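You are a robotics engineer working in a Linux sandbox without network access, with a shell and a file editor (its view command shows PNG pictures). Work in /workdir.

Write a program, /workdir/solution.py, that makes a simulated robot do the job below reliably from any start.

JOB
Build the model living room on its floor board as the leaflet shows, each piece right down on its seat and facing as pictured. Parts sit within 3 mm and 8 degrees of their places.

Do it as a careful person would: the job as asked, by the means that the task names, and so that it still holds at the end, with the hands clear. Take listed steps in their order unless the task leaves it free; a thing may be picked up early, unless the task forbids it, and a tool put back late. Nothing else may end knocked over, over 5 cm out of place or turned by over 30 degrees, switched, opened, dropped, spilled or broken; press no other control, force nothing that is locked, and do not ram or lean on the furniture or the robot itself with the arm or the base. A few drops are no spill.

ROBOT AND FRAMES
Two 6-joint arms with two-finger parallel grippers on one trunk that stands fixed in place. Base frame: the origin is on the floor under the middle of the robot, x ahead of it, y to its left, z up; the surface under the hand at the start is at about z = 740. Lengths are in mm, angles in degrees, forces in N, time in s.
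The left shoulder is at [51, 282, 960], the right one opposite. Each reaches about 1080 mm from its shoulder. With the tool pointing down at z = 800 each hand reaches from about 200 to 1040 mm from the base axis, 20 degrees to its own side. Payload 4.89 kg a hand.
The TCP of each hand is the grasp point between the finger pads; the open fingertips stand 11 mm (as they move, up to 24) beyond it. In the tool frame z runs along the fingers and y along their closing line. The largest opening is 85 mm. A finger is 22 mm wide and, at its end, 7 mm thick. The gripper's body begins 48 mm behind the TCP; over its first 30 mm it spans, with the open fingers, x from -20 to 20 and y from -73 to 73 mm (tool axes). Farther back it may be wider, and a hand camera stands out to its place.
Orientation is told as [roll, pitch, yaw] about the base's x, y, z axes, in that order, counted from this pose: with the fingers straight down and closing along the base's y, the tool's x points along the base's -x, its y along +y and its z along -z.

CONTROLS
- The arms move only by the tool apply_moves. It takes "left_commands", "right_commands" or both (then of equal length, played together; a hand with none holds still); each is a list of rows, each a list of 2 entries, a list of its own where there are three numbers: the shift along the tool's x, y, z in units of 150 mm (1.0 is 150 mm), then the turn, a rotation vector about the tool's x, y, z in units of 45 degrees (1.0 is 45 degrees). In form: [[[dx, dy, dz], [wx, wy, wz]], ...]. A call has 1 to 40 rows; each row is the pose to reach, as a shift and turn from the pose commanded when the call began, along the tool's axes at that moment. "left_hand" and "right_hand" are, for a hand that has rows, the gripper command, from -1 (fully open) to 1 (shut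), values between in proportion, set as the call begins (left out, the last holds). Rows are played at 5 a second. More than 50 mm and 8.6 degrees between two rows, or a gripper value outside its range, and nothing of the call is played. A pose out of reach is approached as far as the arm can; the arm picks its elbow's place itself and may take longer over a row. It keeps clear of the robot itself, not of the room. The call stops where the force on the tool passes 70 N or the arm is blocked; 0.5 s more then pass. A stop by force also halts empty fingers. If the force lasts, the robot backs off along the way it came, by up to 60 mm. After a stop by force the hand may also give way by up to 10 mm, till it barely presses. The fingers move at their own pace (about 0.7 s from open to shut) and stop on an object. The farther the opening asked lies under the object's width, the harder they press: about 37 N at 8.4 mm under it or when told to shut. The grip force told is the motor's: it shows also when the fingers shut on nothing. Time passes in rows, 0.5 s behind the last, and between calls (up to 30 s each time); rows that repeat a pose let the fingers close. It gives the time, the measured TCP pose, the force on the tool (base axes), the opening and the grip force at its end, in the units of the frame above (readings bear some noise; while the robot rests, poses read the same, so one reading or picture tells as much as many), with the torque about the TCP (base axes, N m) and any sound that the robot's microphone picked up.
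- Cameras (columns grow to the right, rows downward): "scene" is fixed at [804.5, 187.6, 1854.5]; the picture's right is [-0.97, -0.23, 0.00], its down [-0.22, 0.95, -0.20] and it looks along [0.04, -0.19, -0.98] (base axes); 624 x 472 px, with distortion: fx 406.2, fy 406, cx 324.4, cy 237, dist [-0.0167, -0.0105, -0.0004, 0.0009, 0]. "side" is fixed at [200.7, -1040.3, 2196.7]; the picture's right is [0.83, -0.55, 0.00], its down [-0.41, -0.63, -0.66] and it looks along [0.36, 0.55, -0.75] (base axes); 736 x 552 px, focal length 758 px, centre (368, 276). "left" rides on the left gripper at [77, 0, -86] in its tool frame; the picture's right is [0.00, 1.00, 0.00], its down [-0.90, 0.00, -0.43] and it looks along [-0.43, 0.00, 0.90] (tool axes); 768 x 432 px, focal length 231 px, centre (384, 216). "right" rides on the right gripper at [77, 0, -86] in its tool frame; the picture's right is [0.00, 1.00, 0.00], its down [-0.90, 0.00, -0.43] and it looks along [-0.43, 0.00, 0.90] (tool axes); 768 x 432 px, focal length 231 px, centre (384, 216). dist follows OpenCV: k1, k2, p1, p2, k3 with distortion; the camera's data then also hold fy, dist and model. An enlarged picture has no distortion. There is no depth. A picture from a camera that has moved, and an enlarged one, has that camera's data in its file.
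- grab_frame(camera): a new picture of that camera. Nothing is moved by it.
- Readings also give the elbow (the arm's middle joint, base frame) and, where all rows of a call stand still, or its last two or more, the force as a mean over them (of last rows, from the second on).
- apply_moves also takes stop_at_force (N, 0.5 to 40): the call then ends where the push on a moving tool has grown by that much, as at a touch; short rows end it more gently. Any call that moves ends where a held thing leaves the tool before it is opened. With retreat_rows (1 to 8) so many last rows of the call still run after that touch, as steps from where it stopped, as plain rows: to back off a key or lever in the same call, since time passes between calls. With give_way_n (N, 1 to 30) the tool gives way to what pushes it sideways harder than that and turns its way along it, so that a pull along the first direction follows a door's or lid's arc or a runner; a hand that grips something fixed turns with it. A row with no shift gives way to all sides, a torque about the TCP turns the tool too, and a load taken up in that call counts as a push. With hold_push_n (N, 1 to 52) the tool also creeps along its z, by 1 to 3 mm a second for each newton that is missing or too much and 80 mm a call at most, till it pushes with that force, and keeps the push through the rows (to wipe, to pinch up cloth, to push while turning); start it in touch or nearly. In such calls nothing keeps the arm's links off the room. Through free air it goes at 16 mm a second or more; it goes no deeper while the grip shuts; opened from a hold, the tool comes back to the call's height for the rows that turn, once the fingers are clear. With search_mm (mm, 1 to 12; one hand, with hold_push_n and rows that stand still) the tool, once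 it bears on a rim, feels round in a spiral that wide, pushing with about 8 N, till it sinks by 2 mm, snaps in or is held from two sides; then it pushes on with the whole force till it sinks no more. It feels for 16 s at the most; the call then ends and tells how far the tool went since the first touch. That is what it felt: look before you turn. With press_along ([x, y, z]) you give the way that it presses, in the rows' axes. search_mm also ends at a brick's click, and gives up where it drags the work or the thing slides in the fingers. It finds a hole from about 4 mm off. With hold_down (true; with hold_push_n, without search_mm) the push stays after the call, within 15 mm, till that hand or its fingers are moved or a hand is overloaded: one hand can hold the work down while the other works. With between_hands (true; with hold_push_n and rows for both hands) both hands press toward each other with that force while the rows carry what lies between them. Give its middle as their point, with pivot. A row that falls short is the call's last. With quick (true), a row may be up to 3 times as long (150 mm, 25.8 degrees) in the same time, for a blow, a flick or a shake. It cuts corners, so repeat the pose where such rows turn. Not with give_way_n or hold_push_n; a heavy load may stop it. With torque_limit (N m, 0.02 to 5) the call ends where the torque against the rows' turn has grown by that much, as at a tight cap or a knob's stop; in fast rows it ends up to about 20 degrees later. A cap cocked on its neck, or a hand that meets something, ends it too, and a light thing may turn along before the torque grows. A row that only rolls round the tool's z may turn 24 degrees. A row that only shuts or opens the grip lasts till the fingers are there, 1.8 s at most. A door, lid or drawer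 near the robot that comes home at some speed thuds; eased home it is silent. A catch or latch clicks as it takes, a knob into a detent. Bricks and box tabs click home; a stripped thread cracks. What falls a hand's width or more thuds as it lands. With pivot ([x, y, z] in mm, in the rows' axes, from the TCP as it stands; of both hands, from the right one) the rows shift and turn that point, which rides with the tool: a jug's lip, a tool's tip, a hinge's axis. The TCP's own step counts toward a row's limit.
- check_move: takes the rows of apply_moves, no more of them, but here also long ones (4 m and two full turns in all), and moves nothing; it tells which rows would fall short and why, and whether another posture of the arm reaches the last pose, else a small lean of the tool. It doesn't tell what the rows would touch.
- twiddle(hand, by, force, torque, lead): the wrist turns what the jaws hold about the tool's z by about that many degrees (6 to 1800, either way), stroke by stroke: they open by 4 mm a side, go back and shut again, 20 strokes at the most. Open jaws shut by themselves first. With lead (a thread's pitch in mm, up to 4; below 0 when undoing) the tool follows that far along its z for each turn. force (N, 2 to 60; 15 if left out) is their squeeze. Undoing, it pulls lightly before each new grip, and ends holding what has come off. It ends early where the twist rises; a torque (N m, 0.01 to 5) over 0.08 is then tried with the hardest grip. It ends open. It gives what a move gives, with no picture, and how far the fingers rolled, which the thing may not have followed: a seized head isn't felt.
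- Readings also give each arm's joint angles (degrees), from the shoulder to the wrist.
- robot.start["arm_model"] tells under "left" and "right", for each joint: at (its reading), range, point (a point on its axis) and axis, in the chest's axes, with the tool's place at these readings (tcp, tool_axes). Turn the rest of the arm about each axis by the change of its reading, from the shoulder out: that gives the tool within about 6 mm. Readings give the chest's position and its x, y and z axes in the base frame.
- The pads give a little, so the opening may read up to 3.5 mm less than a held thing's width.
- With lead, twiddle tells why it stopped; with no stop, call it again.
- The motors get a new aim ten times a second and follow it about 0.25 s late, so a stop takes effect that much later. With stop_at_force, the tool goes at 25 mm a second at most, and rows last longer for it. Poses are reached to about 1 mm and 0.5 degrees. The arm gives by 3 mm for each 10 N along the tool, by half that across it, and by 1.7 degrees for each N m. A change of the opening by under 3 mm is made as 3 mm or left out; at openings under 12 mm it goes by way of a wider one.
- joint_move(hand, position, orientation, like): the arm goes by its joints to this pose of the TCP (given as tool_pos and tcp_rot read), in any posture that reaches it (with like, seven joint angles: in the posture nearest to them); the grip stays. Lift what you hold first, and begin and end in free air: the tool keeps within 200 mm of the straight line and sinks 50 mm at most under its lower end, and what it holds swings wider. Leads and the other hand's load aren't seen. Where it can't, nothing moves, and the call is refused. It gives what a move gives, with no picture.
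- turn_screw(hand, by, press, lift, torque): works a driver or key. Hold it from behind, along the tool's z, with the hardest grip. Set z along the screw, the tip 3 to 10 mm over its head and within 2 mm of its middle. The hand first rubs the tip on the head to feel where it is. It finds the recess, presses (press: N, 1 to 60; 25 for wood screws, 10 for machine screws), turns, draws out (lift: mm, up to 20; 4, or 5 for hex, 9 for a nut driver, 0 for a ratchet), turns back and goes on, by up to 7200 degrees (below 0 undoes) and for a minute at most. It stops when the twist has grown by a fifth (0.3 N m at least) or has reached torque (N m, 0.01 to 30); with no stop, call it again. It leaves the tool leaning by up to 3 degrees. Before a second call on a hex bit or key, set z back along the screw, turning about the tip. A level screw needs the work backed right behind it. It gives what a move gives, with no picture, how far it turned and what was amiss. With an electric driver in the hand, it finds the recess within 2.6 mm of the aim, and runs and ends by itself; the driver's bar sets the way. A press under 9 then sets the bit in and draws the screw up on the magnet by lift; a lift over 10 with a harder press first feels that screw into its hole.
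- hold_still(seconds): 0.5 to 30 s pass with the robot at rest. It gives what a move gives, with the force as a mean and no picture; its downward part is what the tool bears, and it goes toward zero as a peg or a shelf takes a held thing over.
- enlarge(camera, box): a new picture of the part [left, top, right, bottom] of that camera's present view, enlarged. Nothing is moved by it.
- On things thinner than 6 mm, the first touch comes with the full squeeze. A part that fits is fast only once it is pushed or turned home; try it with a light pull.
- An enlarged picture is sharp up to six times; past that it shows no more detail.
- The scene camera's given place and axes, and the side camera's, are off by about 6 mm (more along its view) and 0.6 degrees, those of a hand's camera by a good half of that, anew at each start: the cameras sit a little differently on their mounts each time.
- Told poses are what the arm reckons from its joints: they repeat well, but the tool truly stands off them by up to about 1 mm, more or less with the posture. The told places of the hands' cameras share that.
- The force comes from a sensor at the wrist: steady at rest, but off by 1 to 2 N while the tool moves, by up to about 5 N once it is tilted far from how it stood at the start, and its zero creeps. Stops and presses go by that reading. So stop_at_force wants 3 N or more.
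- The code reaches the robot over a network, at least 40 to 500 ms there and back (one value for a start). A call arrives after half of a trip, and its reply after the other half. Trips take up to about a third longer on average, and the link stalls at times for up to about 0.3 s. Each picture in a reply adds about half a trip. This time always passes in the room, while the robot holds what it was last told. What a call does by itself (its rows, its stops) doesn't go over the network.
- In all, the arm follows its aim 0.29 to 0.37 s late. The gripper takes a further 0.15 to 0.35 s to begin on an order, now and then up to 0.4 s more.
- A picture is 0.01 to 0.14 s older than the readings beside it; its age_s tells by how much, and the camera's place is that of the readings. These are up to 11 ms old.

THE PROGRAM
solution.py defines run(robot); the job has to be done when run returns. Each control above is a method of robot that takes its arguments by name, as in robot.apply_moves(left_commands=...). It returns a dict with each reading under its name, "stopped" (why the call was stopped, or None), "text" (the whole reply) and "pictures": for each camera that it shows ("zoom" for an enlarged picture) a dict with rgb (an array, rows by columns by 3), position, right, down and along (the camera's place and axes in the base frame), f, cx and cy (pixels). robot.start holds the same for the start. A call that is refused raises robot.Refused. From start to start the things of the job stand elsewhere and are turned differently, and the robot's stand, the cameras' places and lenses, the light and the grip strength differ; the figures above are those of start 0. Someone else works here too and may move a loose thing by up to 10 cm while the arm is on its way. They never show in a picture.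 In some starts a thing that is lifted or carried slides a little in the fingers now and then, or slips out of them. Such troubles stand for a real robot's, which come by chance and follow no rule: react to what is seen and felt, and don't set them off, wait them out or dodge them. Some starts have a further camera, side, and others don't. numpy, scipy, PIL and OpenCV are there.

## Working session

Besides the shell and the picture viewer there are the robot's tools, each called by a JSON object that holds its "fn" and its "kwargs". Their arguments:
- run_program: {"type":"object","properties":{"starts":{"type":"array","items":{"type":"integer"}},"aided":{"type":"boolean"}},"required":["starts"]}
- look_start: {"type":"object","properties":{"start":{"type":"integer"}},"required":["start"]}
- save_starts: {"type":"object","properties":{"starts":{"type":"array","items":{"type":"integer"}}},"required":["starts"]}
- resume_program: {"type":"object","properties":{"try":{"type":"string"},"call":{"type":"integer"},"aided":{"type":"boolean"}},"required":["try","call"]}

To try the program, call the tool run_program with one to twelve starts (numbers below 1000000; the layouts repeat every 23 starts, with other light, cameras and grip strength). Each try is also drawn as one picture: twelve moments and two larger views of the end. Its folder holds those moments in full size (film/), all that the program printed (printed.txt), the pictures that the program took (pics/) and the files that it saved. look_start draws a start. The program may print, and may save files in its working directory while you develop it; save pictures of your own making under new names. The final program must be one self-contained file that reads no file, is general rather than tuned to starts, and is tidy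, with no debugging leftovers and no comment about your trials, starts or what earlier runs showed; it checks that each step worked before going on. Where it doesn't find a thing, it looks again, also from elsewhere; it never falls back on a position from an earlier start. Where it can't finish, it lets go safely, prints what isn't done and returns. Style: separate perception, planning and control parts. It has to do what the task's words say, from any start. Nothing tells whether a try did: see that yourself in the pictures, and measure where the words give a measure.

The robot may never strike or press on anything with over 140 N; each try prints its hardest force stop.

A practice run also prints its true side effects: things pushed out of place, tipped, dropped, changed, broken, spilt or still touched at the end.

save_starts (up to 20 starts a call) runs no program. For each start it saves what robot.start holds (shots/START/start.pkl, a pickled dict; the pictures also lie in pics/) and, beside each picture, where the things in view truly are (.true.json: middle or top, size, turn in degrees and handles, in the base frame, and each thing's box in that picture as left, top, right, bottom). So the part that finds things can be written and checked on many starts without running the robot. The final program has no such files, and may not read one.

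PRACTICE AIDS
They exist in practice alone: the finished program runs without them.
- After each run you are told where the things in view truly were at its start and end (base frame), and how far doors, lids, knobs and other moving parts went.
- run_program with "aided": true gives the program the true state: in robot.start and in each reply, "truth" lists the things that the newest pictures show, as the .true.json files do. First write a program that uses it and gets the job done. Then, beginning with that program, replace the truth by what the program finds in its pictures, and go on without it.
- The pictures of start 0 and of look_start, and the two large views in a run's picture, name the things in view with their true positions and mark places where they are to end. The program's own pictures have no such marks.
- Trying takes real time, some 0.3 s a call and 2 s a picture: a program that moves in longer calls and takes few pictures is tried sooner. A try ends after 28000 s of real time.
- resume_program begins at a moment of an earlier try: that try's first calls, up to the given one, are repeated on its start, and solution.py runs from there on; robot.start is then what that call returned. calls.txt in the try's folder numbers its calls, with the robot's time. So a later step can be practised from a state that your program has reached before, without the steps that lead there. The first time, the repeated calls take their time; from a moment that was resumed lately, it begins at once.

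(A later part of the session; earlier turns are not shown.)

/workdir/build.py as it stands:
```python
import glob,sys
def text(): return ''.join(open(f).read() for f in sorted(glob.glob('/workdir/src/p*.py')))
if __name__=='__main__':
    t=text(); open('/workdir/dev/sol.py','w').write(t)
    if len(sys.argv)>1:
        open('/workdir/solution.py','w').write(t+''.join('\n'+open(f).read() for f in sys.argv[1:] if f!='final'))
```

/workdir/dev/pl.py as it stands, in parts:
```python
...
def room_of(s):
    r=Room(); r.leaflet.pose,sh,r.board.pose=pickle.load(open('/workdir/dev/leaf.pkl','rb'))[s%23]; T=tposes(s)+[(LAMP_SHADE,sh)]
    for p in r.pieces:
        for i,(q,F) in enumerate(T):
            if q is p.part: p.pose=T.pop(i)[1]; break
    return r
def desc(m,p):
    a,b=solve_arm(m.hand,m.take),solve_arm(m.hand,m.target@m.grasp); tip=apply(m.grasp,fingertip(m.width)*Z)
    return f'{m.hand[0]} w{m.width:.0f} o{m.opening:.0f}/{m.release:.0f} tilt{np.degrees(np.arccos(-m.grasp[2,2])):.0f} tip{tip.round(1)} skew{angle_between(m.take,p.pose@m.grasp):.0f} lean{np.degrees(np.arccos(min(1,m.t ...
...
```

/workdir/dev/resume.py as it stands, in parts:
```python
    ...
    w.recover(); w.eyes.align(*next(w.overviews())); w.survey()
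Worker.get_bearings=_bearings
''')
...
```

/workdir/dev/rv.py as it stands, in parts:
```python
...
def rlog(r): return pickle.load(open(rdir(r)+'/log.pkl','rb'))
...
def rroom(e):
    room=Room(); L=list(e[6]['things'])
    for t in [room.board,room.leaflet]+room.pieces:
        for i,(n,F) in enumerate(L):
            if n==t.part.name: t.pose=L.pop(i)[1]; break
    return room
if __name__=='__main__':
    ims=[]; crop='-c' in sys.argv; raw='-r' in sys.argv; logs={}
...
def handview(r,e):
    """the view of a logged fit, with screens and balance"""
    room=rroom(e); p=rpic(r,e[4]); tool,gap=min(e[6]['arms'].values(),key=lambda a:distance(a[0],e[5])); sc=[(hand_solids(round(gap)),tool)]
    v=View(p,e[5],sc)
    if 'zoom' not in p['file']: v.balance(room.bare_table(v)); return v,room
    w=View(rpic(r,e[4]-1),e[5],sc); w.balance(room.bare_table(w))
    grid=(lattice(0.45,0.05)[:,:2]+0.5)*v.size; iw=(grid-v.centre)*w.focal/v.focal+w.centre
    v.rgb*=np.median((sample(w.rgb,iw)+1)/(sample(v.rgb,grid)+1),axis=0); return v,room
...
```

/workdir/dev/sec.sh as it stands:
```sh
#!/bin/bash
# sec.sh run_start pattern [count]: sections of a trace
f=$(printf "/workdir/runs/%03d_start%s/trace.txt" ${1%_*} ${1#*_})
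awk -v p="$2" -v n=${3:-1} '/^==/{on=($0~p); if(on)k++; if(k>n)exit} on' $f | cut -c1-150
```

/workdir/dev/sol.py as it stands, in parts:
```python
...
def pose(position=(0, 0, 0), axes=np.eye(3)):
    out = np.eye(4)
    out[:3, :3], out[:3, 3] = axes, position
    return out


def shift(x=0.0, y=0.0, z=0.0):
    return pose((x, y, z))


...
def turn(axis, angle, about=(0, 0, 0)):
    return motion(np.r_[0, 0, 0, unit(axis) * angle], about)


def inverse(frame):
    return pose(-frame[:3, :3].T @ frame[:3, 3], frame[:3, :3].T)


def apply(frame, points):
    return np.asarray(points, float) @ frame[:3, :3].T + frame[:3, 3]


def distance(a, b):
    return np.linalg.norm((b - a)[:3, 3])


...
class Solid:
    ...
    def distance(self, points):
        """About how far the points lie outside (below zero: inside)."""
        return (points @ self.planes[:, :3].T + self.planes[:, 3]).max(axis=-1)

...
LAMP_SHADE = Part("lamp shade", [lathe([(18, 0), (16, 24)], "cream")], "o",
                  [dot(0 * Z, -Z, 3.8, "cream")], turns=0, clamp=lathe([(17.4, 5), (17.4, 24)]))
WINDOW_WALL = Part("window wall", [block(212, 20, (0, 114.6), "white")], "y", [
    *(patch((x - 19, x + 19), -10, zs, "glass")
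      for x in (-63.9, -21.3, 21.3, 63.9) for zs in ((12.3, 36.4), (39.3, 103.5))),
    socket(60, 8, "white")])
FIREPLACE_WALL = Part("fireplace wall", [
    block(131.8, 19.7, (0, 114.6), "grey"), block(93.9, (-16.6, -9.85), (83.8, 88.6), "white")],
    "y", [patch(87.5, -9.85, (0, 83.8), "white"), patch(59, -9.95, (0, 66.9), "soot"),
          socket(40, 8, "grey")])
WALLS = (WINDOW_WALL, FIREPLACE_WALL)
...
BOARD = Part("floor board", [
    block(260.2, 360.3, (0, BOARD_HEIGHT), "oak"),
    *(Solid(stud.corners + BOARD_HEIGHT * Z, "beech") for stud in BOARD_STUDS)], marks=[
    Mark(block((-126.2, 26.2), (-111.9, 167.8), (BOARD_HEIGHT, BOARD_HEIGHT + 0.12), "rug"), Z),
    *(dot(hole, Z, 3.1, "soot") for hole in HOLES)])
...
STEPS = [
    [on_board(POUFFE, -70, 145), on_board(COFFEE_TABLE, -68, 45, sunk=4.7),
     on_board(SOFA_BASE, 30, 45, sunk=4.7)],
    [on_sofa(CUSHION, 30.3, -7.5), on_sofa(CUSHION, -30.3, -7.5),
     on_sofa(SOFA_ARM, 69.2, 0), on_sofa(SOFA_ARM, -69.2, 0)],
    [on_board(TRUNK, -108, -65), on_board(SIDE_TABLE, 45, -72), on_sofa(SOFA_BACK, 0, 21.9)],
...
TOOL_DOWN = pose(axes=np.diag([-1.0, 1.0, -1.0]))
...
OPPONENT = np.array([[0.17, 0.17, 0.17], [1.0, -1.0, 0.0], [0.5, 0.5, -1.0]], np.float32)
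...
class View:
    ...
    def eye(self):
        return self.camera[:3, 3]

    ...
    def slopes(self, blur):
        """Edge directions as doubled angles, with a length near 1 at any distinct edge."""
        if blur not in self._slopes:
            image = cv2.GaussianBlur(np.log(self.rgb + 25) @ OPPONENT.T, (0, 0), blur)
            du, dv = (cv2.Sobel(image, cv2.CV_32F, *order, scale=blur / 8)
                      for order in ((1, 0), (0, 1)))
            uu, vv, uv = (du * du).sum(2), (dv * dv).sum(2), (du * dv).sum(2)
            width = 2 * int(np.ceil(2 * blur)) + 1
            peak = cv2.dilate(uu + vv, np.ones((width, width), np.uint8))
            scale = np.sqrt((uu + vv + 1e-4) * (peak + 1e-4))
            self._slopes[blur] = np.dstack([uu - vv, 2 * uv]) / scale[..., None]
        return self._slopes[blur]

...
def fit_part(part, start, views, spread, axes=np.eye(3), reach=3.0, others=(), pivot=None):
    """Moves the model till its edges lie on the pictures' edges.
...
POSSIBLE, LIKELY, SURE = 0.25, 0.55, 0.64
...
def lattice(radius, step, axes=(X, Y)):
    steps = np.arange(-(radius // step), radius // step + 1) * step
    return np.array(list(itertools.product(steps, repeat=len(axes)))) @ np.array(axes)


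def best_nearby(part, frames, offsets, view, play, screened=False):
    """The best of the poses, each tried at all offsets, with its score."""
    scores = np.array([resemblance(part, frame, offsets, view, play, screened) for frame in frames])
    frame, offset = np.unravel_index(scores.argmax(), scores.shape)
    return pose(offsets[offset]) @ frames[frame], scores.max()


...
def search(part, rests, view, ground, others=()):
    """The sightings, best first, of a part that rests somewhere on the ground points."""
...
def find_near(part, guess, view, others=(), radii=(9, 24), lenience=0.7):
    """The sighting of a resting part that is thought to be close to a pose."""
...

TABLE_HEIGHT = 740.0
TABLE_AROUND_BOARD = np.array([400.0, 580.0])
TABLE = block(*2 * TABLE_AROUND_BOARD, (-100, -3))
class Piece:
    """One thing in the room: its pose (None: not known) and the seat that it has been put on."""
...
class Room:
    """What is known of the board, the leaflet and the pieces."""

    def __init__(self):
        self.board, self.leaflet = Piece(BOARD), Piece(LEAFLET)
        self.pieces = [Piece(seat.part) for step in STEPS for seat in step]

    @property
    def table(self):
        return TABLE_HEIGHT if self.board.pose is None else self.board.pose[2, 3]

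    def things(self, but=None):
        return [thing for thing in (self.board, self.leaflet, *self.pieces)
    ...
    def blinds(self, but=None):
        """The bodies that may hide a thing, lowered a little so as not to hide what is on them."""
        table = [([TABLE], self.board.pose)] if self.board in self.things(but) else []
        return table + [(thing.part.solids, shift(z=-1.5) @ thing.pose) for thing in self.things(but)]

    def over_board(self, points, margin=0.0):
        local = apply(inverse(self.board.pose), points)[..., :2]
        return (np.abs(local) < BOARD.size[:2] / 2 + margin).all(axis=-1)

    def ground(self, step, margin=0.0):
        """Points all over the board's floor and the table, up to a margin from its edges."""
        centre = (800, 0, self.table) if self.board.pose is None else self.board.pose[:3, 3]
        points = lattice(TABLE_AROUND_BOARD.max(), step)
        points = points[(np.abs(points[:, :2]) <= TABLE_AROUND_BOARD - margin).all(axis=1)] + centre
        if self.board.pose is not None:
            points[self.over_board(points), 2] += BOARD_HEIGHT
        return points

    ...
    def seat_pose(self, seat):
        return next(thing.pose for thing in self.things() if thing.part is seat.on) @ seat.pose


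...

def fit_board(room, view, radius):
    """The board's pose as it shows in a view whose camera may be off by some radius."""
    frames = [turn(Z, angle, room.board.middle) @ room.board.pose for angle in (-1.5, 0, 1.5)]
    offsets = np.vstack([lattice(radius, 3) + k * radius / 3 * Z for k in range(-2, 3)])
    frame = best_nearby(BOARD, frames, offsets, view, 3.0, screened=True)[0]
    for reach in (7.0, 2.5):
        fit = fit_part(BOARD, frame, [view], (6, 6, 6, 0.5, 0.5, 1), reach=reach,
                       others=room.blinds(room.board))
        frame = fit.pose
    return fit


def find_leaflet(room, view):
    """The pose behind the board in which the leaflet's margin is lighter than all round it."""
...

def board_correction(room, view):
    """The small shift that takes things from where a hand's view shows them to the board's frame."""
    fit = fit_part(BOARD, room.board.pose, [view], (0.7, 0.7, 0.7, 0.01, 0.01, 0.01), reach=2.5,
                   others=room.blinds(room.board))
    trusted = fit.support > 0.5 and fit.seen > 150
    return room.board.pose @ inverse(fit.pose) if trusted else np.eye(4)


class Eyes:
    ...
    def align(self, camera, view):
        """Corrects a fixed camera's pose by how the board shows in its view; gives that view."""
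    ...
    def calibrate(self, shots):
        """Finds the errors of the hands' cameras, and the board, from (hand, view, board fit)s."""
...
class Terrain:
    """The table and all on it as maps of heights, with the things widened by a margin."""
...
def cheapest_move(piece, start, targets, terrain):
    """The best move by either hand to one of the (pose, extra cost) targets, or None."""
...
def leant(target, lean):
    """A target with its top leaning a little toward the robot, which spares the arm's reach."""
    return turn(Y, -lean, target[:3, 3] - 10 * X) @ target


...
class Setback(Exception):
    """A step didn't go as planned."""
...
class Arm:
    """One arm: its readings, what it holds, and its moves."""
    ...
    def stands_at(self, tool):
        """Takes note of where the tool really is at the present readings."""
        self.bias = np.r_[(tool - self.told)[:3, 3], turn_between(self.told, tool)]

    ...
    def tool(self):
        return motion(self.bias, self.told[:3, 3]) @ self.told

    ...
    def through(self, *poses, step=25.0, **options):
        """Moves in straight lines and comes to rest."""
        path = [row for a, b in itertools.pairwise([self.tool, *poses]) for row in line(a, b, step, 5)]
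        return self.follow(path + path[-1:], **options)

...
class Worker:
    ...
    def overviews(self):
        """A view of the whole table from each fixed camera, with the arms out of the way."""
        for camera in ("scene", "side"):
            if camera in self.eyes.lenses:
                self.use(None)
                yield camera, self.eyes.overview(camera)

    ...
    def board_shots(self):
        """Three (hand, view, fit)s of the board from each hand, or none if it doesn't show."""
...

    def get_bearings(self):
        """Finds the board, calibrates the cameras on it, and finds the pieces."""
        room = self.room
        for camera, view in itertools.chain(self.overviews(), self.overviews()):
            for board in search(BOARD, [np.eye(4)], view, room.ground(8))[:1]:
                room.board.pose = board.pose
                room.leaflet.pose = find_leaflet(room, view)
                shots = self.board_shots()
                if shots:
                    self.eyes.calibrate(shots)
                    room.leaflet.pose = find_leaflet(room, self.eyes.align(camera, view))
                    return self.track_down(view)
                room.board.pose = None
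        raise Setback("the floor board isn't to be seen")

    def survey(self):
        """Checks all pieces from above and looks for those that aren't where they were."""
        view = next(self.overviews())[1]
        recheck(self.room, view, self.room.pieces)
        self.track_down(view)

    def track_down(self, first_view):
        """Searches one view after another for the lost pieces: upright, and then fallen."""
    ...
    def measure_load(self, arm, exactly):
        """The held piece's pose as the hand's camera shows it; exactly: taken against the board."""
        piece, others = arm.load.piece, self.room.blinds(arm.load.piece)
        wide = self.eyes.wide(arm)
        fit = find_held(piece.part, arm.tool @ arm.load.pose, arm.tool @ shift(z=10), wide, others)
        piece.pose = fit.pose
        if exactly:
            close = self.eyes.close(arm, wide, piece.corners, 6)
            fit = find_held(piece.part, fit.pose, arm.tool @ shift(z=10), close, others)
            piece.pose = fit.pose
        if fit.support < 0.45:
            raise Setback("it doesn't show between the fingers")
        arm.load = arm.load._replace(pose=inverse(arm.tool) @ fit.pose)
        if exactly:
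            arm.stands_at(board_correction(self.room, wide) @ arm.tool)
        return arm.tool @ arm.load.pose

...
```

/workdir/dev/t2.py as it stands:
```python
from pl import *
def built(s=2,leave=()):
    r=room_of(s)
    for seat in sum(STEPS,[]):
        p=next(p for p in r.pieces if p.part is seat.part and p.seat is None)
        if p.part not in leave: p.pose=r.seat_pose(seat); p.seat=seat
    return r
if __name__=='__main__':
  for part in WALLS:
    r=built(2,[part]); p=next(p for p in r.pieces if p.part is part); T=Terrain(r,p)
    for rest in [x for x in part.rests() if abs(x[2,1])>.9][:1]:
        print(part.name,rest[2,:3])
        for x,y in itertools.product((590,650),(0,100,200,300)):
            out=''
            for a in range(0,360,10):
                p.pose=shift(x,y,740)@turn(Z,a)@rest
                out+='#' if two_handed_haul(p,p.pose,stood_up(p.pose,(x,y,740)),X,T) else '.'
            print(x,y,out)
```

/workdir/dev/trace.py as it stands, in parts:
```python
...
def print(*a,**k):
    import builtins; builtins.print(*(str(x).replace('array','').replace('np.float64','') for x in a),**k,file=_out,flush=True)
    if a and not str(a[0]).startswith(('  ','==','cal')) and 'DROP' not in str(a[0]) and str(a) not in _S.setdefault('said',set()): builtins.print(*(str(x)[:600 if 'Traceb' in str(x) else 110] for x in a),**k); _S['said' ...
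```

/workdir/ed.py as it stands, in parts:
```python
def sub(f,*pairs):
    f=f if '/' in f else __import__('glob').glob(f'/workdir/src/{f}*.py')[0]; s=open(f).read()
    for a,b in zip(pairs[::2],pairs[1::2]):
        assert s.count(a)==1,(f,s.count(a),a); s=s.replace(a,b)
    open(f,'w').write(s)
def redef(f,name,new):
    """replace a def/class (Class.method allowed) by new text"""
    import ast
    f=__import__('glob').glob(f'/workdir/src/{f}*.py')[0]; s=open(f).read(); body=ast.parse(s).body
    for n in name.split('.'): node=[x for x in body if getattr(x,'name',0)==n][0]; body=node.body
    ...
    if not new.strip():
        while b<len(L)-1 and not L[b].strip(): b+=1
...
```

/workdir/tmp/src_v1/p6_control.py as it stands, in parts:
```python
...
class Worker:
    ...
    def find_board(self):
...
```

```bash
cd /workdir/dev && for s in 46 58 63; do sh sec.sh 17_$s "fireplace" | tail -12; done; sh sec.sh 17_42 "fireplace|window" 2 | grep -B8 -A3 FEEL; grep -n "near.*lamp stand" ../runs/017_start{63,58,43}/trace.txt | cut -c1-120; sh sec.sh 17_46 "window" | tail -8
```

```text
   near p177 fireplace wall q0.95 sh1.00 [ 2.3 -0.7 -0.3]
   plan [ 746.8 -404.8]  r w20 o38/31 tilt40 tip[-8.0  0.0 99.3] skew0 lean3 sl212/13 c4.0
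   near p179 fireplace wall q0.95 sh1.00 [-0.0  0.4  0.0]
   held p180 s0.85 len232 [-0.0 -0.1  0.2  0.8 -0.6  0.5] gap [(19.9, 24)]
   held p181 s0.89 len238 [-0.2 -0.3  0.4 -0.1  0.2  0.3] gap [(19.9, 24)]
   held p182 s0.89 len235 [ 0.0  0.2 -0.1  0.3  0.1  0.0] gap [(19.9, 24)]
   board s0.94 len1212 [-0.2  0.4  0.2]
   lower 5.9 off [ 0.4 -0.1  5.9 -0.1 -0.2  0.2] F [-0.1  0.7 -0.4]
   stop: stopped in row 2 (right hand): it sank and bears again, or is held from two sides; the commanded pose is now t
   FEEL -0.3 off [-2.7  2.4 -0.3  0.8 -0.3  0.1] F [-0.1  1.8  0.3]
   board s0.94 len1240 [0.0 0.4 0.4]
   SEATED True p184 s0.96 len658 [-0.0  0.3 -0.1  0.4 -0.0 -0.2]
   near p168 fireplace wall q0.96 sh1.00 [-0.4  0.4 -0.0]
   plan [ 714.0 -404.2]  r w20 o38/31 tilt40 tip[-8.0  0.0 99.3] skew0 lean3 sl243/14 c3.9
   near p170 fireplace wall q0.90 sh1.00 [0.1 0.1 0.1]
   held p171 s0.87 len238 [ 0.1 -0.2  0.2  0.7 -0.2  0.4] gap [(20.1, 31)]
   held p172 s0.88 len238 [-0.3 -0.2 -0.0 -0.0  0.5  0.3] gap [(20.1, 30)]
   held p173 s0.92 len240 [-0.3 -0.1  0.2 -0.2 -0.0 -0.0] gap [(20.1, 30)]
   board s0.88 len1292 [-0.6 -0.1 -0.9]
   lower 5.2 off [ 0.0  0.3  5.2  0.3 -0.3 -0.2] F [ 0.3 -0.1  0.7]
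   stop: stopped in row 2 (right hand): it sank and bears again, or is held from two sides; the commanded pose is now t
   FEEL -0.8 off [-2.5  2.5 -0.8  1.3 -1.0 -0.3] F [-0.7  0.3  1.8]
   board s0.91 len1258 [-0.4  0.0 -0.9]
   SEATED True p175 s0.95 len652 [-0.4  1.4 -0.9  0.8  0.4 -0.1]
   near p187 fireplace wall q0.97 sh1.00 [-0.5 -0.1 -0.3]
   plan [ 803.6 -405.1]  r w20 o38/31 tilt40 tip[-8.0  0.0 99.3] skew0 lean3 sl158/14 c3.9
   near p189 fireplace wall q0.87 sh1.00 [ 0.2  0.2 -0.1]
   held p190 s0.83 len230 [-0.7 -0.1 -0.5  0.7 -0.0  0.2] gap [(20.0, 36)]
   held p191 s0.89 len228 [-0.4 -0.1 -0.2  0.1  0.4  0.3] gap [(20.0, 36)]
   held p192 s0.86 len230 [-0.5 -0.1  0.3 -0.1  0.5  0.1] gap [(20.0, 36)]
   board s0.91 len1270 [-0.2 -0.5 -0.9]
   lower 4.8 off [ 0.3  0.7  4.8  0.4 -0.2  0.1] F [0.4 1.1 0.8]
   stop: stopped in row 2 (right hand): it sank and bears again, or is held from two sides; the commanded pose is now t
   FEEL -1.2 off [-2.1  2.3 -1.2  1.2 -1.0  0.2] F [-0.4  1.4  1.2]
   board s0.81 len1265 [-0.4 -0.2 -0.7]
   SEATED True p194 s0.95 len650 [-0.2  0.6 -0.8  0.2  0.3 -0.2]
   near p175 fireplace wall q0.96 sh1.00 [-0.4  0.3 -0.3]
   plan [ 743.9 -464.6]  r w20 o38/31 tilt40 tip[-8.0  0.0 99.3] skew0 lean3 sl197/14 c3.9
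   near p177 fireplace wall q0.94 sh1.00 [-0.1  0.0  0.2]
   held p178 s0.78 len258 [-0.2 -0.4  1.1  0.6 -0.0  0.4] gap [(20.1, 21)]
   held p179 s0.80 len260 [-0.5  0.0 -0.4  0.0  1.0  0.2] gap [(20.1, 21)]
   held p180 s0.75 len260 [-0.4  0.0 -0.3 -0.1  0.7  0.0] gap [(20.1, 21)]
   board s0.93 len1198 [-0.0 -0.3 -0.6]
   lower 3.6 off [ 0.0  0.9  3.6  0.3 -0.2  0.4] F [-3.2 -0.3 -0.7]
   FEEL -3.4 off [-1.6 -1.8 -3.4 -0.5  0.8 -0.3] F [-2.6 -2.9  6.0]
   board s0.91 len1238 [-0.2 -0.2 -0.5]
   SEATED True p182 s0.97 len582 [-0.2 -1.7  0.1 -0.9  0.2 -0.2]
== window wall #0 call 371 t 767 real 2271
../runs/017_start63/trace.txt:4:   near p18 lamp stand q0.88 sh1.00 [-0.2  0.4 -4.0]
../runs/017_start63/trace.txt:19:   near p30 lamp stand q0.53 sh1.00 [-1.9 -0.4 -0.5]
../runs/017_start63/trace.txt:24:   near p45 lamp stand q0.36 sh1.00 [-2.9  0.4 31.2]
../runs/017_start63/trace.txt:27:   near p47 lamp stand q0.39 sh1.00 [-2.8  1.1 -4.4]
../runs/017_start63/trace.txt:124:   near p123 lamp stand q0.57 sh1.00 [-1.2  0.4 -2.7]
../runs/017_start63/trace.txt:152:   near p144 lamp stand q0.87 sh1.00 [1.3 0.2 2.2]
../runs/017_start63/trace.txt:154:   near p146 lamp stand q0.89 sh1.00 [0.4 0.3 1.1]
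../runs/017_start58/trace.txt:17:   near p28 lamp stand q0.48 sh1.00 [ 1.4  0.3 -0.2]
../runs/017_start58/trace.txt:137:   near p125 lamp stand q0.88 sh1.00 [ 1.1 -0.4 -1.1]
../runs/017_start58/trace.txt:139:   near p127 lamp stand q0.88 sh1.00 [0.3 0.3 1.7]
../runs/017_start43/trace.txt:20:   near p30 lamp stand q0.55 sh1.00 [ -0.3  -0.4 -30.6]
../runs/017_start43/trace.txt:36:   near p52 lamp stand q0.82 sh1.00 [ 2.2  0.1 31.6]
../runs/017_start43/trace.txt:153:   near p146 lamp stand q0.88 sh1.00 [-0.9  0.2 -1.0]
../runs/017_start43/trace.txt:155:   near p148 lamp stand q0.88 sh1.00 [-0.0 -0.1 -0.6]
   held p196 s0.98 len625 [-0.4 -0.0  0.1 -0.1  0.1 -0.1] gap [(19.9, 24)]
   board s0.68 len875 [ 0.2 -1.0  0.2]
   held p197 s0.92 len625 [ 0.0 -0.0 -0.6 -0.0  0.3 -0.0] gap [(19.9, 24)]
   held p198 s0.96 len625 [ 0.0  0.0  0.2 -0.1 -0.0 -0.1] gap [(19.9, 24)]
   board s0.87 len900 [ 0.4 -0.0  0.2]
   lower 2.3 off [ 1.0 -0.8  2.3 -0.3 -0.5  0.2] F [ 0.3 -0.3 -2.5]
   board s0.96 len1230 [ 0.3 -0.3  0.3]
   SEATED True p200 s0.82 len875 [0.0 1.2 0.8 0.3 0.2 0.7]
```

```bash
cd /workdir/dev && for f in ../runs/01[0-7]*/trace.txt; do awk -v f=$f '/^==/{n=$2} n=="fireplace"&&/plan/&&!/VIA/{p=$0} n=="fireplace"&&/lower/&&p{l=$0} n=="fireplace"&&/SEATED/{match(p,/tilt.*/); split(l,a,"off"); print substr(f,9,11), substr(p,RSTART), a[1], substr(a[2],1,32), $2; p=""}' $f; done | sed 's/  */ /g'; echo;  for f in ../runs/01[0-7]*/trace.txt; do awk -v f=$f '/^==/{n=$2} n=="window"&&/plan/&&!/VIA/{p=$0} n=="window"&&/lower/&&p{l=$0} n=="window"&&/SEATED/{match(p,/tilt.*/); split(l,a,"off"); print substr(f,9,11), substr(p,RSTART), a[1], substr(a[2],1,32), $2; p=""}' $f; done | sed 's/  */ /g'
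cat > a4.py <<'E'
from t2 import *
np.set_printoptions(precision=1,suppress=True)
for s in (2,21):
  for part,leave in ((FIREPLACE_WALL,[*WALLS,LAMP_SHADE]),(WINDOW_WALL,[WINDOW_WALL,LAMP_SHADE])):
    r=built(s,leave); p=next(p for p in r.pieces if p.part is part); T=Terrain(r,p); seat=next(x for x in STEPS[-1] if x.part is part)
    for lean in (0,1,1.5,2,3):
        m=cheapest_move(p,None,[(leant(r.seat_pose(seat),lean),0)],T)
        print(s,part.name,lean,m and desc(m._replace(take=m.target@m.grasp),p))
E
python3 a4.py
```

```text
010_start2/ tilt40 tip[-8.0 0.0 99.3] skew0 lean3 sl299/13 c3.9 lower -1.5 [-0.6 0.7 -1.5 0.3 -0.0 0.1] True
011_start29 tilt50 tip[48.0 0.0 36.3] skew0 lean1 sl6/8 c6.4 lower 1.2 [ 0.4 -0.1 1.2 0.1 -0.1 -0.2] True
011_start32 tilt40 tip[-8.0 0.0 99.3] skew0 lean3 sl161/13 c4.0 lower 6.0 [ 0.2 0.4 6.0 0.2 -0.5 -0.2] True
012_start27 tilt40 tip[-8.0 0.0 99.3] skew0 lean3 sl95/13 c3.9 lower 6.0 [-0.1 0.5 6.0 0.5 0.0 -0.2] True
012_start31 tilt40 tip[-8.0 0.0 99.3] skew0 lean3 sl182/13 c3.9 lower 5.9 [ 0.2 -0.2 5.9 0.3 -0.0 -0.0] True
012_start35 tilt40 tip[-8.0 0.0 99.3] skew0 lean3 sl132/13 c4.0 lower -0.8 [-0.8 1.4 -0.8 0.6 -0.0 -0.3] True
012_start47 tilt40 tip[-8.0 0.0 99.3] skew0 lean3 sl63/12 c4.0 lower 5.0 [ 0.3 -0.8 5.0 0.4 -0.2 0.1] True
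012_start49 tilt40 tip[-8.0 0.0 99.3] skew0 lean3 sl185/13 c4.0 lower 5.7 [ 1.0 0.1 5.7 0.4 -0.2 -0.1] True
012_start67 tilt45 tip[48.0 0.0 21.3] skew0 lean2 sl287/10 c5.0 lower 0.7 [ 0.5 0.3 0.7 0.2 -0.3 -0.1] True
016_start28 tilt40 tip[-8.0 0.0 99.3] skew0 lean3 sl199/14 c3.9 lower -0.6 [-1.3 0.4 -0.6 0.0 0.2 0.2] True
016_start30 tilt40 tip[-8.0 0.0 99.3] skew0 lean3 sl213/13 c4.0 lower 4.7 [ 0.9 0.1 4.7 0.3 -0.2 0.2] True
016_start33 tilt40 tip[-8.0 0.0 99.3] skew0 lean3 sl173/14 c3.9 lower -1.0 [-1.1 0.6 -1.0 0.4 0.3 -0.0] True
016_start34 tilt40 tip[-8.0 0.0 99.3] skew0 lean3 sl200/13 c3.9 lower 4.6 [ 0.1 0.5 4.6 0.3 -0.1 0.1] True
016_start36 tilt40 tip[-8.0 0.0 99.3] skew0 lean3 sl305/14 c3.9 lower -0.2 [-1.4 0.8 -0.2 0.2 0.2 0.0] True
016_start37 tilt40 tip[-8.0 0.0 99.3] skew0 lean3 sl119/13 c3.9 lower 6.3 [-0.0 0.1 6.3 0.3 -0.2 -0.3] True
017_start41 tilt40 tip[-8.0 0.0 99.3] skew0 lean3 sl145/14 c3.9 lower 0.0 [-0.8 1.4 0.0 0.5 0.2 -0.1] True
017_start42 tilt40 tip[-8.0 0.0 99.3] skew0 lean3 sl197/14 c3.9 lower 3.6 [ 0.0 0.9 3.6 0.3 -0.2 0.4] True
017_start43 tilt40 tip[-8.0 0.0 99.3] skew0 lean3 sl212/13 c4.0 lower -0.1 [ 0.3 0.2 -0.1 0.3 0.0 -0.1] True
017_start46 tilt40 tip[-8.0 0.0 99.3] skew0 lean3 sl212/13 c4.0 lower 5.9 [ 0.4 -0.1 5.9 -0.1 -0.2 0.2] True
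017_start58 tilt40 tip[-8.0 0.0 99.3] skew0 lean3 sl243/14 c3.9 lower 5.2 [ 0.0 0.3 5.2 0.3 -0.3 -0.2] True
017_start63 tilt40 tip[-8.0 0.0 99.3] skew0 lean3 sl158/14 c3.9 lower 4.8 [ 0.3 0.7 4.8 0.4 -0.2 0.1] True

010_start2/ tilt50 tip[-84.0 0.0 90.3] skew0 lean3 sl85/9 c6.8 lower 0.7 [ 0.6 -0.3 0.7 -0.4 -0.2 0.1] True
011_start24 tilt50 tip[-84.0 0.0 90.3] skew0 lean3 sl156/9 c6.8 lower 0.7 [ 0.3 -1.3 0.7 -0.5 -0.0 -0.0] False
011_start24 lower 0.7 [ 0.3 -1.3 0.7 -0.5 -0.0 -0.0] True
011_start26 tilt45 tip[88.0 0.0 45.3] skew0 lean3 sl205/8 c6.7 lower 0.4 [ 0.4 0.9 0.4 0.7 -0.2 0.1] True
011_start29 tilt45 tip[-88.0 0.0 45.3] skew0 lean3 sl105/8 c6.8 lower -0.7 [ 0.5 -0.5 -0.7 -0.0 0.2 -0.1] False
011_start29 lower -0.7 [ 0.5 -0.5 -0.7 -0.0 0.2 -0.1] True
011_start32 tilt50 tip[-84.0 0.0 90.3] skew0 lean3 sl96/8 c7.0 lower -0.1 [ 0.1 0.1 -0.1 -0.2 -0.2 -0.1] True
011_start44 tilt45 tip[-4.0 0.0 99.3] skew0 lean3 sl95/8 c5.2 lower 0.0 [ 0.1 -0.6 0.0 -0.1 -0.4 -0.2] True
012_start27 tilt45 tip[88.0 0.0 60.3] skew0 lean3 sl89/8 c6.8 lower 0.5 [ 0.0 1.2 0.5 0.4 -0.3 -0.0] True
012_start31 tilt50 tip[-88.0 0.0 57.3] skew0 lean3 sl96/7 c7.2 lower 1.4 [-0.5 -0.7 1.4 -0.6 -0.1 -0.4] True
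012_start35 tilt55 tip[-84.0 0.0 90.3] skew0 lean2 sl20/7 c7.4 lower 0.9 [ 0.6 -0.8 0.9 -0.6 -0.1 0.1] True
012_start49 tilt50 tip[-84.0 0.0 90.3] skew0 lean3 sl108/8 c7.1 lower 1.5 [ 0.5 -1.5 1.5 -0.6 -0.3 0.3] True
012_start67 tilt45 tip[ 0.0 0.0 99.3] skew0 lean3 sl97/8 c5.1 lower 0.1 [ 0.5 -1.0 0.1 -0.4 -0.2 -0.2] False
012_start67 lower 0.1 [ 0.5 -1.0 0.1 -0.4 -0.2 -0.2] True
015_start47 tilt50 tip[-84.0 0.0 90.3] skew0 lean3 sl162/8 c7.3 lower 1.1 [ 0.4 -0.5 1.1 -0.1 -0.2 0.0] True
016_start28 tilt50 tip[-84.0 0.0 90.3] skew0 lean3 sl97/9 c7.0 lower 0.4 [ 0.2 0.5 0.4 -0.1 -0.2 -0.1] True
016_start30 tilt50 tip[-84.0 0.0 90.3] skew0 lean3 sl51/9 c6.9 lower 1.1 [ 0.7 -0.8 1.1 -0.3 -0.2 0.2] True
016_start33 tilt50 tip[-84.0 0.0 90.3] skew0 lean3 sl81/9 c6.9 lower 0.2 [-0.2 -0.8 0.2 -0.2 -0.1 0.0] True
016_start34 tilt50 tip[-84.0 0.0 90.3] skew0 lean3 sl215/9 c7.1 lower -0.1 [ 0.3 -0.3 -0.1 -0.0 -0.2 -0.2] True
016_start36 tilt50 tip[-84.0 0.0 90.3] skew0 lean3 sl97/8 c7.1 lower 0.3 [ 0.1 -0.4 0.3 -0.0 -0.4 -0.5] True
016_start37 tilt50 tip[-84.0 0.0 90.3] skew0 lean3 sl83/7 c7.2 lower 0.3 [-0.3 -0.5 0.3 -0.1 -0.2 -0.2] True
017_start41 tilt50 tip[-84.0 0.0 90.3] skew0 lean3 sl43/8 c7.3 lower 0.5 [-0.0 -0.5 0.5 -0.3 -0.1 -0.1] True
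017_start42 tilt50 tip[-84.0 0.0 90.3] skew0 lean3 sl97/9 c6.9 lower 1.2 [ 0.3 -1.6 1.2 -0.5 -0.3 0.0] True
017_start43 tilt50 tip[-84.0 0.0 90.3] skew0 lean3 sl98/8 c7.1 lower 0.5 [-0.5 -0.8 0.5 -0.3 -0.2 -0.4] True
017_start46 tilt50 tip[-84.0 0.0 90.3] skew0 lean3 sl96/9 c6.9 lower 2.3 [ 1.0 -0.8 2.3 -0.3 -0.5 0.2] True
017_start58 tilt50 tip[-88.0 0.0 60.3] skew0 lean3 sl15/10 c7.4 lower -0.2 [ 0.4 -0.2 -0.2 0.0 0.0 0.0] True
017_start63 tilt50 tip[-84.0 0.0 90.3] skew0 lean3 sl96/9 c7.0 lower 0.3 [ 1.0 -0.1 0.3 -0.1 -0.2 0.2] True
2 fireplace wall 0 r w20 o31/31 tilt45 tip[48.   0.  12.3] skew4 lean0 sl3/3 j6 78/78 c4.5
2 fireplace wall 1 r w20 o31/31 tilt45 tip[48.   0.  12.3] skew4 lean1 sl7/7 j6 78/78 c3.5
2 fireplace wall 1.5 r w20 o31/31 tilt45 tip[48.   0.  12.3] skew4 lean2 sl9/9 j6 78/78 c3.3
2 fireplace wall 2 r w20 o31/31 tilt50 tip[ -8.    0.  102.3] skew4 lean2 sl8/8 j6 -99/-99 c2.8
2 fireplace wall 3 r w20 o31/31 tilt40 tip[-8.   0.  99.3] skew5 lean3 sl10/10 j6 85/85 c2.0
2 window wall 0 None
2 window wall 1 l w20 o31/31 tilt65 tip[-84.    0.   78.3] skew9 lean1 sl2/2 j6 85/85 c6.7
2 window wall 1.5 l w20 o31/31 tilt65 tip[-80.    0.   96.3] skew9 lean2 sl3/3 j6 86/86 c6.0
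2 window wall 2 l w20 o31/31 tilt65 tip[-80.    0.   96.3] skew9 lean2 sl5/5 j6 86/86 c5.5
2 window wall 3 l w20 o31/31 tilt60 tip[-80.    0.   96.3] skew9 lean3 sl8/8 j6 88/88 c4.7
21 fireplace wall 0 r w20 o31/31 tilt60 tip[44.   0.  45.3] skew0 lean0 sl1/1 j6 81/81 c5.6
21 fireplace wall 1 r w20 o31/31 tilt55 tip[44.   0.  36.3] skew1 lean1 sl4/4 j6 83/83 c4.3
21 fireplace wall 1.5 r w20 o31/31 tilt55 tip[44.   0.  45.3] skew2 lean2 sl6/6 j6 83/83 c3.9
21 fireplace wall 2 r w20 o31/31 tilt55 tip[44.   0.  51.3] skew2 lean2 sl8/8 j6 83/83 c3.6
21 fireplace wall 3 r w20 o31/31 tilt45 tip[48.   0.  39.3] skew3 lean3 sl10/10 j6 87/87 c3.2
21 window wall 0 l w20 o31/31 tilt50 tip[-88.    0.   12.3] skew5 lean0 sl3/3 j6 80/80 c5.7
21 window wall 1 l w20 o31/31 tilt45 tip[-88.    0.   12.3] skew5 lean1 sl6/6 j6 83/83 c4.7
21 window wall 1.5 l w20 o31/31 tilt45 tip[-88.    0.   12.3] skew5 lean2 sl8/8 j6 83/83 c4.4
21 window wall 2 l w20 o31/31 tilt45 tip[-88.    0.   15.3] skew5 lean2 sl10/10 j6 83/83 c4.2
21 window wall 3 l w20 o31/31 tilt50 tip[  0.    0.  102.3] skew6 lean3 sl7/7 j6 -91/-91 c3.1
```

```bash
cd /workdir && cat > tmp/x1.py <<'E'
def run(robot):
    arm=Arm(robot,'right'); T=lambda x,z:shift(x,-200,z)@TOOL_DOWN
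    arm.through(T(700,900),gap=0); arm.through(T(712,772))
    for f in (5,15,30):
        s=arm.through(T(740,772),step=2,stop_at_force=f); print(f,s and s[:60],arm.tool[:3,3].round(1),arm.force)
        arm.through(T(712,772))
    s=arm.through(T(740,772),step=2,stop_at_force=5); print(5,s and s[:60],arm.tool[:3,3].round(1),arm.force)
    arm.through(T(712,772),T(700,900))
E
python3 build.py tmp/x1.py
```

```text
(no output)
```

{"fn": "run_program", "kwargs": {"starts": [63], "aided": true}}

```text
start 63: the program ran to its end; ended at 27 s after 10 calls; force stops 0; side effects: none; picture: runs/018_start63/film.png
truly, at the start (base frame, mm): model window wall middle [1030.0, 134.0, 797.0], turned -93.0 degrees; model fireplace wall middle [1080.0, -383.0, 797.0], turned -107.0 degrees; model sofa base middle [647.0, 198.0, 759.0], turned -98.0 degrees; model sofa arm middle [725.0, 337.0, 753.0], turned -85.0 degrees; model seat cushion middle [848.0, 167.0, 746.0], turned -81.0 degrees; model sofa arm middle [929.0, 259.0, 753.0], turned -66.0 degrees; model seat cushion middle [934.0, 190.0, 746.0], turned -70.0 degrees; model sofa back middle [1027.0, 331.0, 761.0], turned -57.0 degrees; model coffee table middle [754.0, -346.0, 760.0], turned -96.0 degrees; model sideboard middle [981.0, -370.0, 775.0], turned -93.0 degrees; model armchair middle [647.0, -480.0, 766.0], turned -64.0 degrees; model trunk middle [925.0, -537.0, 755.0], turned -122.0 degrees; model pouffe middle [837.0, -332.0, 755.0], turned -89.0 degrees; model side table middle [826.0, -401.0, 762.0], turned -91.0 degrees; model tree middle [847.0, -494.0, 772.0], turned -54.0 degrees; model lamp stand middle [914.0, -342.0, 788.0], turned -87.0 degrees
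truly, at the end (base frame, mm): model window wall middle [1030.0, 134.0, 797.0], turned -93.0 degrees; model fireplace wall middle [1080.0, -383.0, 797.0], turned -107.0 degrees; model sofa base middle [647.0, 198.0, 759.0], turned -98.0 degrees; model sofa arm middle [725.0, 337.0, 753.0], turned -85.0 degrees; model seat cushion middle [848.0, 167.0, 746.0], turned -81.0 degrees; model sofa arm middle [929.0, 259.0, 753.0], turned -66.0 degrees; model seat cushion middle [934.0, 190.0, 746.0], turned -70.0 degrees; model sofa back middle [1027.0, 331.0, 761.0], turned -57.0 degrees; model coffee table middle [754.0, -346.0, 760.0], turned -96.0 degrees; model sideboard middle [981.0, -370.0, 775.0], turned -93.0 degrees; model armchair middle [647.0, -480.0, 766.0], turned -64.0 degrees; model trunk middle [925.0, -537.0, 755.0], turned -122.0 degrees; model pouffe middle [837.0, -332.0, 755.0], turned -89.0 degrees; model side table middle [826.0, -401.0, 762.0], turned -91.0 degrees; model tree middle [847.0, -494.0, 772.0], turned -54.0 degrees; model lamp stand middle [914.0, -342.0, 788.0], turned -87.0 degrees
5 stopped in row 8 (right hand): the force on the tool changed [ 723.6 -199.8  771.8] [0.5 0.3 0. ]
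15 None [ 737.5 -200.   772. ] [-8.3 -1.3  3.4]
30 None [ 737.6 -200.3  772.4] [-7.4  0.6  1.8]
5 stopped in row 14 (right hand): the force on the tool change [ 737.5 -200.   771.4] [-0.7  0.4 -0.2]
```

```bash
cd /workdir && cat > tmp/e1.py <<'E'
from ed import *
sub('p4a','''            image = cv2.GaussianBlur(np.log(self.rgb + 25) @ OPPONENT.T, (0, 0), blur)
            du, dv = (cv2.Sobel(image, cv2.CV_32F, *order, scale=blur / 8)
                      for order in ((1, 0), (0, 1)))
            uu, vv, uv = (du * du).sum(2), (dv * dv).sum(2), (du * dv).sum(2)
''','''            uu = vv = uv = 0
            for mixture in OPPONENT:
                image = cv2.GaussianBlur(np.log(self.rgb + 25) @ mixture, (0, 0), blur)
                du, dv = (cv2.Sobel(image, cv2.CV_32F, *order, scale=blur / 8)
                          for order in ((1, 0), (0, 1)))
                uu, vv, uv = uu + du * du, vv + dv * dv, uv + du * dv
''')
sub('p4b','''        self.pieces = [Piece(seat.part) for step in STEPS for seat in step]

    @property
    def table(self):
        return TABLE_HEIGHT if self.board.pose is None else self.board.pose[2, 3]
''','''        self.pieces = [Piece(seat.part) for step in STEPS for seat in step]
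        self.centre = TABLE_AHEAD

    @property
    def table(self):
        return self.centre[2]
''','''TABLE_HEIGHT = 740.0
''','''TABLE_AHEAD = np.array([800.0, 0.0, 740.0])
''','''[([TABLE], self.board.pose)]''','''[([TABLE], pose(self.centre))]''',
'''        centre = (800, 0, self.table) if self.board.pose is None else self.board.pose[:3, 3]
        points = lattice(TABLE_AROUND_BOARD.max(), step)
        points = points[(np.abs(points[:, :2]) <= TABLE_AROUND_BOARD - margin).all(axis=1)] + centre
''','''        points = lattice(TABLE_AROUND_BOARD.max(), step)
        points = points[(np.abs(points[:, :2]) <= TABLE_AROUND_BOARD - margin).all(axis=1)]
        points += self.centre
''','''    """What is known of the board, the leaflet and the pieces."""''','''    """What is known of the table, the board, the leaflet and the pieces."""''')
redef('p4b','board_correction','''
def board_in_place(room, view):
    return fit_part(BOARD, room.board.pose, [view], (0.7, 0.7, 0.7, 0.01, 0.01, 0.01), reach=2.5,
                    others=room.blinds(room.board))


def board_correction(room, view):
    """The small shift that takes things from where a hand's view shows them to where they are."""
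    fit = board_in_place(room, view)
    trusted = fit.support > 0.5 and fit.seen > 150
    return room.board.pose @ inverse(fit.pose) if trusted else np.eye(4)


def follow_board(room, view):
    """Tells whether the view shows that the board has been moved; if so, that is noted."""
    board, fit = room.board, board_in_place(room, view)
    if fit.support > 0.8 or fit.seen < 300:
        return False
    frames = [turn(Z, angle, board.middle) @ board.pose for angle in range(-30, 31, 2)]
    far = best_nearby(BOARD, frames, lattice(110, 4), view, 3.0, screened=True)[0]
    riders = [piece for piece in room.pieces if piece.seat is not None]
    sightings = []
    for guess in (board.pose, far):
        drift = shift(z=-1.5) @ guess @ inverse(board.pose)
        others = [(piece.part.solids, drift @ piece.pose) for piece in riders]
        sightings.append(find_near(BOARD, guess, view, others, lenience=1))
    found = max(sightings, key=lambda sighting: sighting.quality)
    moved = (found.quality > max(fit.support + 0.12, LIKELY)
             and np.abs(apply(found.pose - board.pose, BOARD.hull.corners)).max() > 2)
    if moved:
        for thing in (*riders, board):
            thing.pose = found.pose @ inverse(board.pose) @ thing.pose
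    return moved
''')
redef('p6','Worker.get_bearings','''
    def get_bearings(self):
        """Finds the board, calibrates the cameras on it, and finds the pieces."""
        room = self.room
        for camera, view in itertools.chain(self.overviews(), self.overviews()):
            room.board.pose = find_board(room, view)
            if room.board.pose is not None:
                room.leaflet.pose = find_leaflet(room, view)
                shots = self.board_shots()
                if shots:
                    self.eyes.calibrate(shots)
                    room.centre = room.board.pose[:3, 3]
                    room.leaflet.pose = find_leaflet(room, self.eyes.align(camera, view))
                    return self.track_down(view)
                room.board.pose = None
        raise Setback("the floor board isn't to be seen")
''')
sub('p4b','''def fit_board(room, view, radius):''','''def find_board(room, view):
    """The board's rough pose, or None, in a view whose camera may be off along its sight."""
    for height in (0, 12, -12, 24, -24):
        for sighting in search(BOARD, [np.eye(4)], view, room.ground(8) + height * Z):
            return shift(z=-height) @ sighting.pose
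    return None


def fit_board(room, view, radius):''')
sub('p6','''        view = next(self.overviews())[1]
''','''        view = next(self.overviews())[1]
        follow_board(self.room, view)
''','''        if exactly:
            arm.stands_at(board''','''        if exactly:
            if self.room.over_board(piece.middle) and follow_board(self.room, wide):
                raise Setback("the floor board has been moved")
            arm.stands_at(board''')
sub('/workdir/dev/rv.py','''break
    return room''','''break
    if room.board.pose is not None: room.centre=room.board.pose[:3,3].copy()
    return room''')
sub('/workdir/dev/pl.py','''    for p in r.pieces:
        for i,''','''    r.centre=r.board.pose[:3,3].copy()
    for p in r.pieces:
        for i,''')
E
PYTHONPATH=. python3 tmp/e1.py && python3 build.py && cd dev && cat resume.py && cat > a5.py <<'E'
from rv import *
import time
np.set_printoptions(precision=1,suppress=True,linewidth=200)
rng=np.random.default_rng(0)
for r in sys.argv[2:]:
    L=rlog(r); out=r+': '; n=0
    for e in L:
        if e[0]!='fit' or e[1]!='board': continue
        tool=min(e[6]['arms'].values(),key=lambda a:distance(a[0],e[5]))[0]
        if not rroom(e).over_board(tool[:3,3]): continue
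        v,room=handview(r,e); B=room.board.pose; n+=1
        for p in room.pieces:
            if p.pose is not None and room.over_board(p.middle) and distance(p.pose@pose(p.part.middle),tool)>25: p.seat=1
        if sys.argv[1]=='false':
            s=board_in_place(room,v).support
            if s<=.8: out+=f'{s:.2f}{"ALARM" if follow_board(room,v) else ""} '
        elif n%3==0:
            d=rng.choice([3,6,15,40,100]); a=rng.uniform(0,6.3); D=shift(d*np.cos(a),d*np.sin(a))@turn(Z,rng.uniform(-1,1)*d/5,B[:3,3])
            for t in [room.board]+[p for p in room.pieces if p.seat]: t.pose=D@t.pose
            s=board_in_place(room,v).support; t=time.time(); m=follow_board(room,v)
            out+=f'{d}:{s:.2f}{"" if m else "MISS"}>{np.abs(apply(room.board.pose-B,BOARD.hull.corners)).max():.1f} '
    print(n,out,flush=True)
E
(python3 a5.py false 17_41 17_42 17_43 17_46 17_58 17_63 12_27 12_31 12_49 12_67 16_28 16_33 > ../tmp/m1.txt 2>&1 & python3 a5.py true 17_41 17_42 17_43 17_46 17_58 17_63 > ../tmp/m2.txt 2>&1; wait); cat ../tmp/m1.txt ../tmp/m2.txt
```

```text
# resume.py RUN CALL [extra files]: solution.py that starts with the state known at that call
from rv import *
import re,subprocess
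r,call=sys.argv[1],int(sys.argv[2]); n=0; last=None; cal=None
for e in rlog(r):
    if e[0]=='call':
        n+=1
        if n>call: break
    elif e[0]=='fit': last=e
    elif e[0]=='cal': cal=e[1]
    elif e[0]=='base': n=e[1]
if cal is None:
    l=next(l for l in open(rdir(r)+'/trace.txt') if l.startswith('cal')); g=[np.array(x.split(),float) for x in re.findall(r'\[([^\]]*)\]',l)[1:4]]
    cal=({'left':motion(g[0]),'right':motion(g[1])},{'left':g[2],'right':-g[2]})
things=[(a,F.round(5).tolist()) for a,F in last[6]['things']]
open('/workdir/tmp/state.py','w').write(f'''
def _bearings(w):
    L={things}
    _S['calls']={call}; _S['log'].append(('base',{call})); _S['begun']=1
    for t in [w.room.board,w.room.leaflet]+w.room.pieces:
        for i,(n,F) in enumerate(L):
            if n==t.part.name:
                F=np.array(L.pop(i)[1]); u,_,v=np.linalg.svd(F[:3,:3]); t.pose=pose(F[:3,3],u@v); break
    for seat in sum(STEPS,[]):
        for p in w.room.loose():
            if p.part is seat.part and any(t.part is seat.on for t in w.room.things()) and distance(p.pose,w.room.seat_pose(seat))<.2: p.seat=seat
    w.eyes.lenses={{}}
    for c in ('scene','side','left','right'):
        with contextlib.suppress(w.eyes.robot.Refused): w.eyes.lenses[c]=w.eyes.robot.grab_frame(camera=c)['pictures'][c]; w.eyes.mount_error[c]=np.eye(4)
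    w.eyes.mount_error.update({{k:np.array(v) for k,v in { {k:v.tolist() for k,v in cal[0].items() if k in HANDS} }.items()}})
    w.eyes.arm_error={{k:np.array(v) for k,v in { {k:v.tolist() for k,v in cal[1].items()} }.items()}}
    _S['log'].append(('cal',(w.eyes.mount_error,w.eyes.arm_error)))
    for a in w.arms.values(): w.eyes.wide(a); a.set_gap(FULL_GAP)
    if 'experiment' in _G: experiment(w); raise Setback('experiment over')
    w.recover(); w.eyes.align(*next(w.overviews())); w.survey()
Worker.get_bearings=_bearings
''')
subprocess.run(['python3','build.py','dev/trace.py','tmp/state.py']+sys.argv[3:],cwd='/workdir')
38 17_41: 0.78 0.76 0.73 0.77 0.78 0.65 
38 17_42: 0.80 0.78 0.79 0.78 0.68 0.66 0.68 0.77 0.78 0.75 0.76 
38 17_43: 0.77 0.76 0.78 0.75 0.74 0.79 0.80 0.71 0.67 0.75 0.78 0.75 
38 17_46: 0.78 0.75 0.74 0.74 0.73 0.76 0.67 0.64 0.69 0.77 0.73 0.75 0.68 
38 17_58: 0.79 0.71 0.68 0.72 0.76 0.79 0.65 
38 17_63: 0.79 0.76 0.70 0.69 0.69 0.74 0.72 
39 12_27: 0.80 0.72 0.77 0.76 0.70 0.68 0.69 0.79 0.76 0.72 0.75 
38 12_31: 0.74 0.80 0.77 0.76 0.69 0.68 0.70 0.76 0.80 
40 12_49: 0.79 0.70 0.66 0.70 0.80 0.73 
39 12_67: 0.70 0.67 0.80 0.77 0.73 0.74 0.78 0.80 0.73 
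40 16_28: 0.71 0.76 0.75 0.76 0.69 0.74 0.65 0.78 0.77 0.68 0.67 0.74 0.80 0.76 0.76 
35 16_33: 0.78 0.76 0.77 0.73 0.75 0.72 0.68 0.73 0.75 0.69 
38 17_41: 100:0.12>60.5 40:0.21>0.2 40:0.11>0.2 100:0.17MISS>155.8 6:0.40>0.7 100:0.21>0.7 100:0.34>0.4 3:0.82MISS>3.1 15:0.27>0.9 3:0.47>0.5 40:0.21>0.3 6:0.30>0.6 
38 17_42: 100:0.12>0.5 40:0.24>0.2 6:0.38>0.2 6:0.52>0.5 40:0.12>0.1 15:0.36>0.7 6:0.48>0.4 100:0.30>2.0 15:0.40>0.4 40:0.17MISS>45.7 15:0.21>0.4 3:0.59>0.7 
38 17_43: 15:0.17>0.3 15:0.18>0.3 100:0.22MISS>143.1 40:0.14>0.5 15:0.34>0.1 40:0.26MISS>38.6 3:0.48>0.1 15:0.46>0.6 100:0.38>74.6 40:0.40MISS>42.0 6:0.30>0.4 40:0.17>0.3 
38 17_46: 100:0.22>68.6 100:0.32MISS>133.3 100:0.18>68.6 100:0.14>0.4 6:0.36>0.4 15:0.30>0.2 15:0.35>0.2 15:0.38>0.8 3:0.56>0.2 40:0.37>0.3 3:0.73>0.6 15:0.16MISS>18.6 
38 17_58: 40:0.17>0.5 6:0.32>0.3 6:0.44>0.4 6:0.33>0.5 100:0.37>78.1 15:0.26>0.3 15:0.33>0.1 15:0.45>0.4 3:0.34>0.5 15:0.39>0.3 3:0.79MISS>4.1 100:0.30MISS>131.1 
38 17_63: 3:0.40>0.6 3:0.80MISS>3.1 100:0.31>0.6 40:0.31>0.4 15:0.38>0.1 6:0.38>0.3 3:0.65>0.3 6:0.39>0.6 40:0.24>0.5 6:0.27>0.4 6:0.30>0.7 100:0.26>1.0 
```

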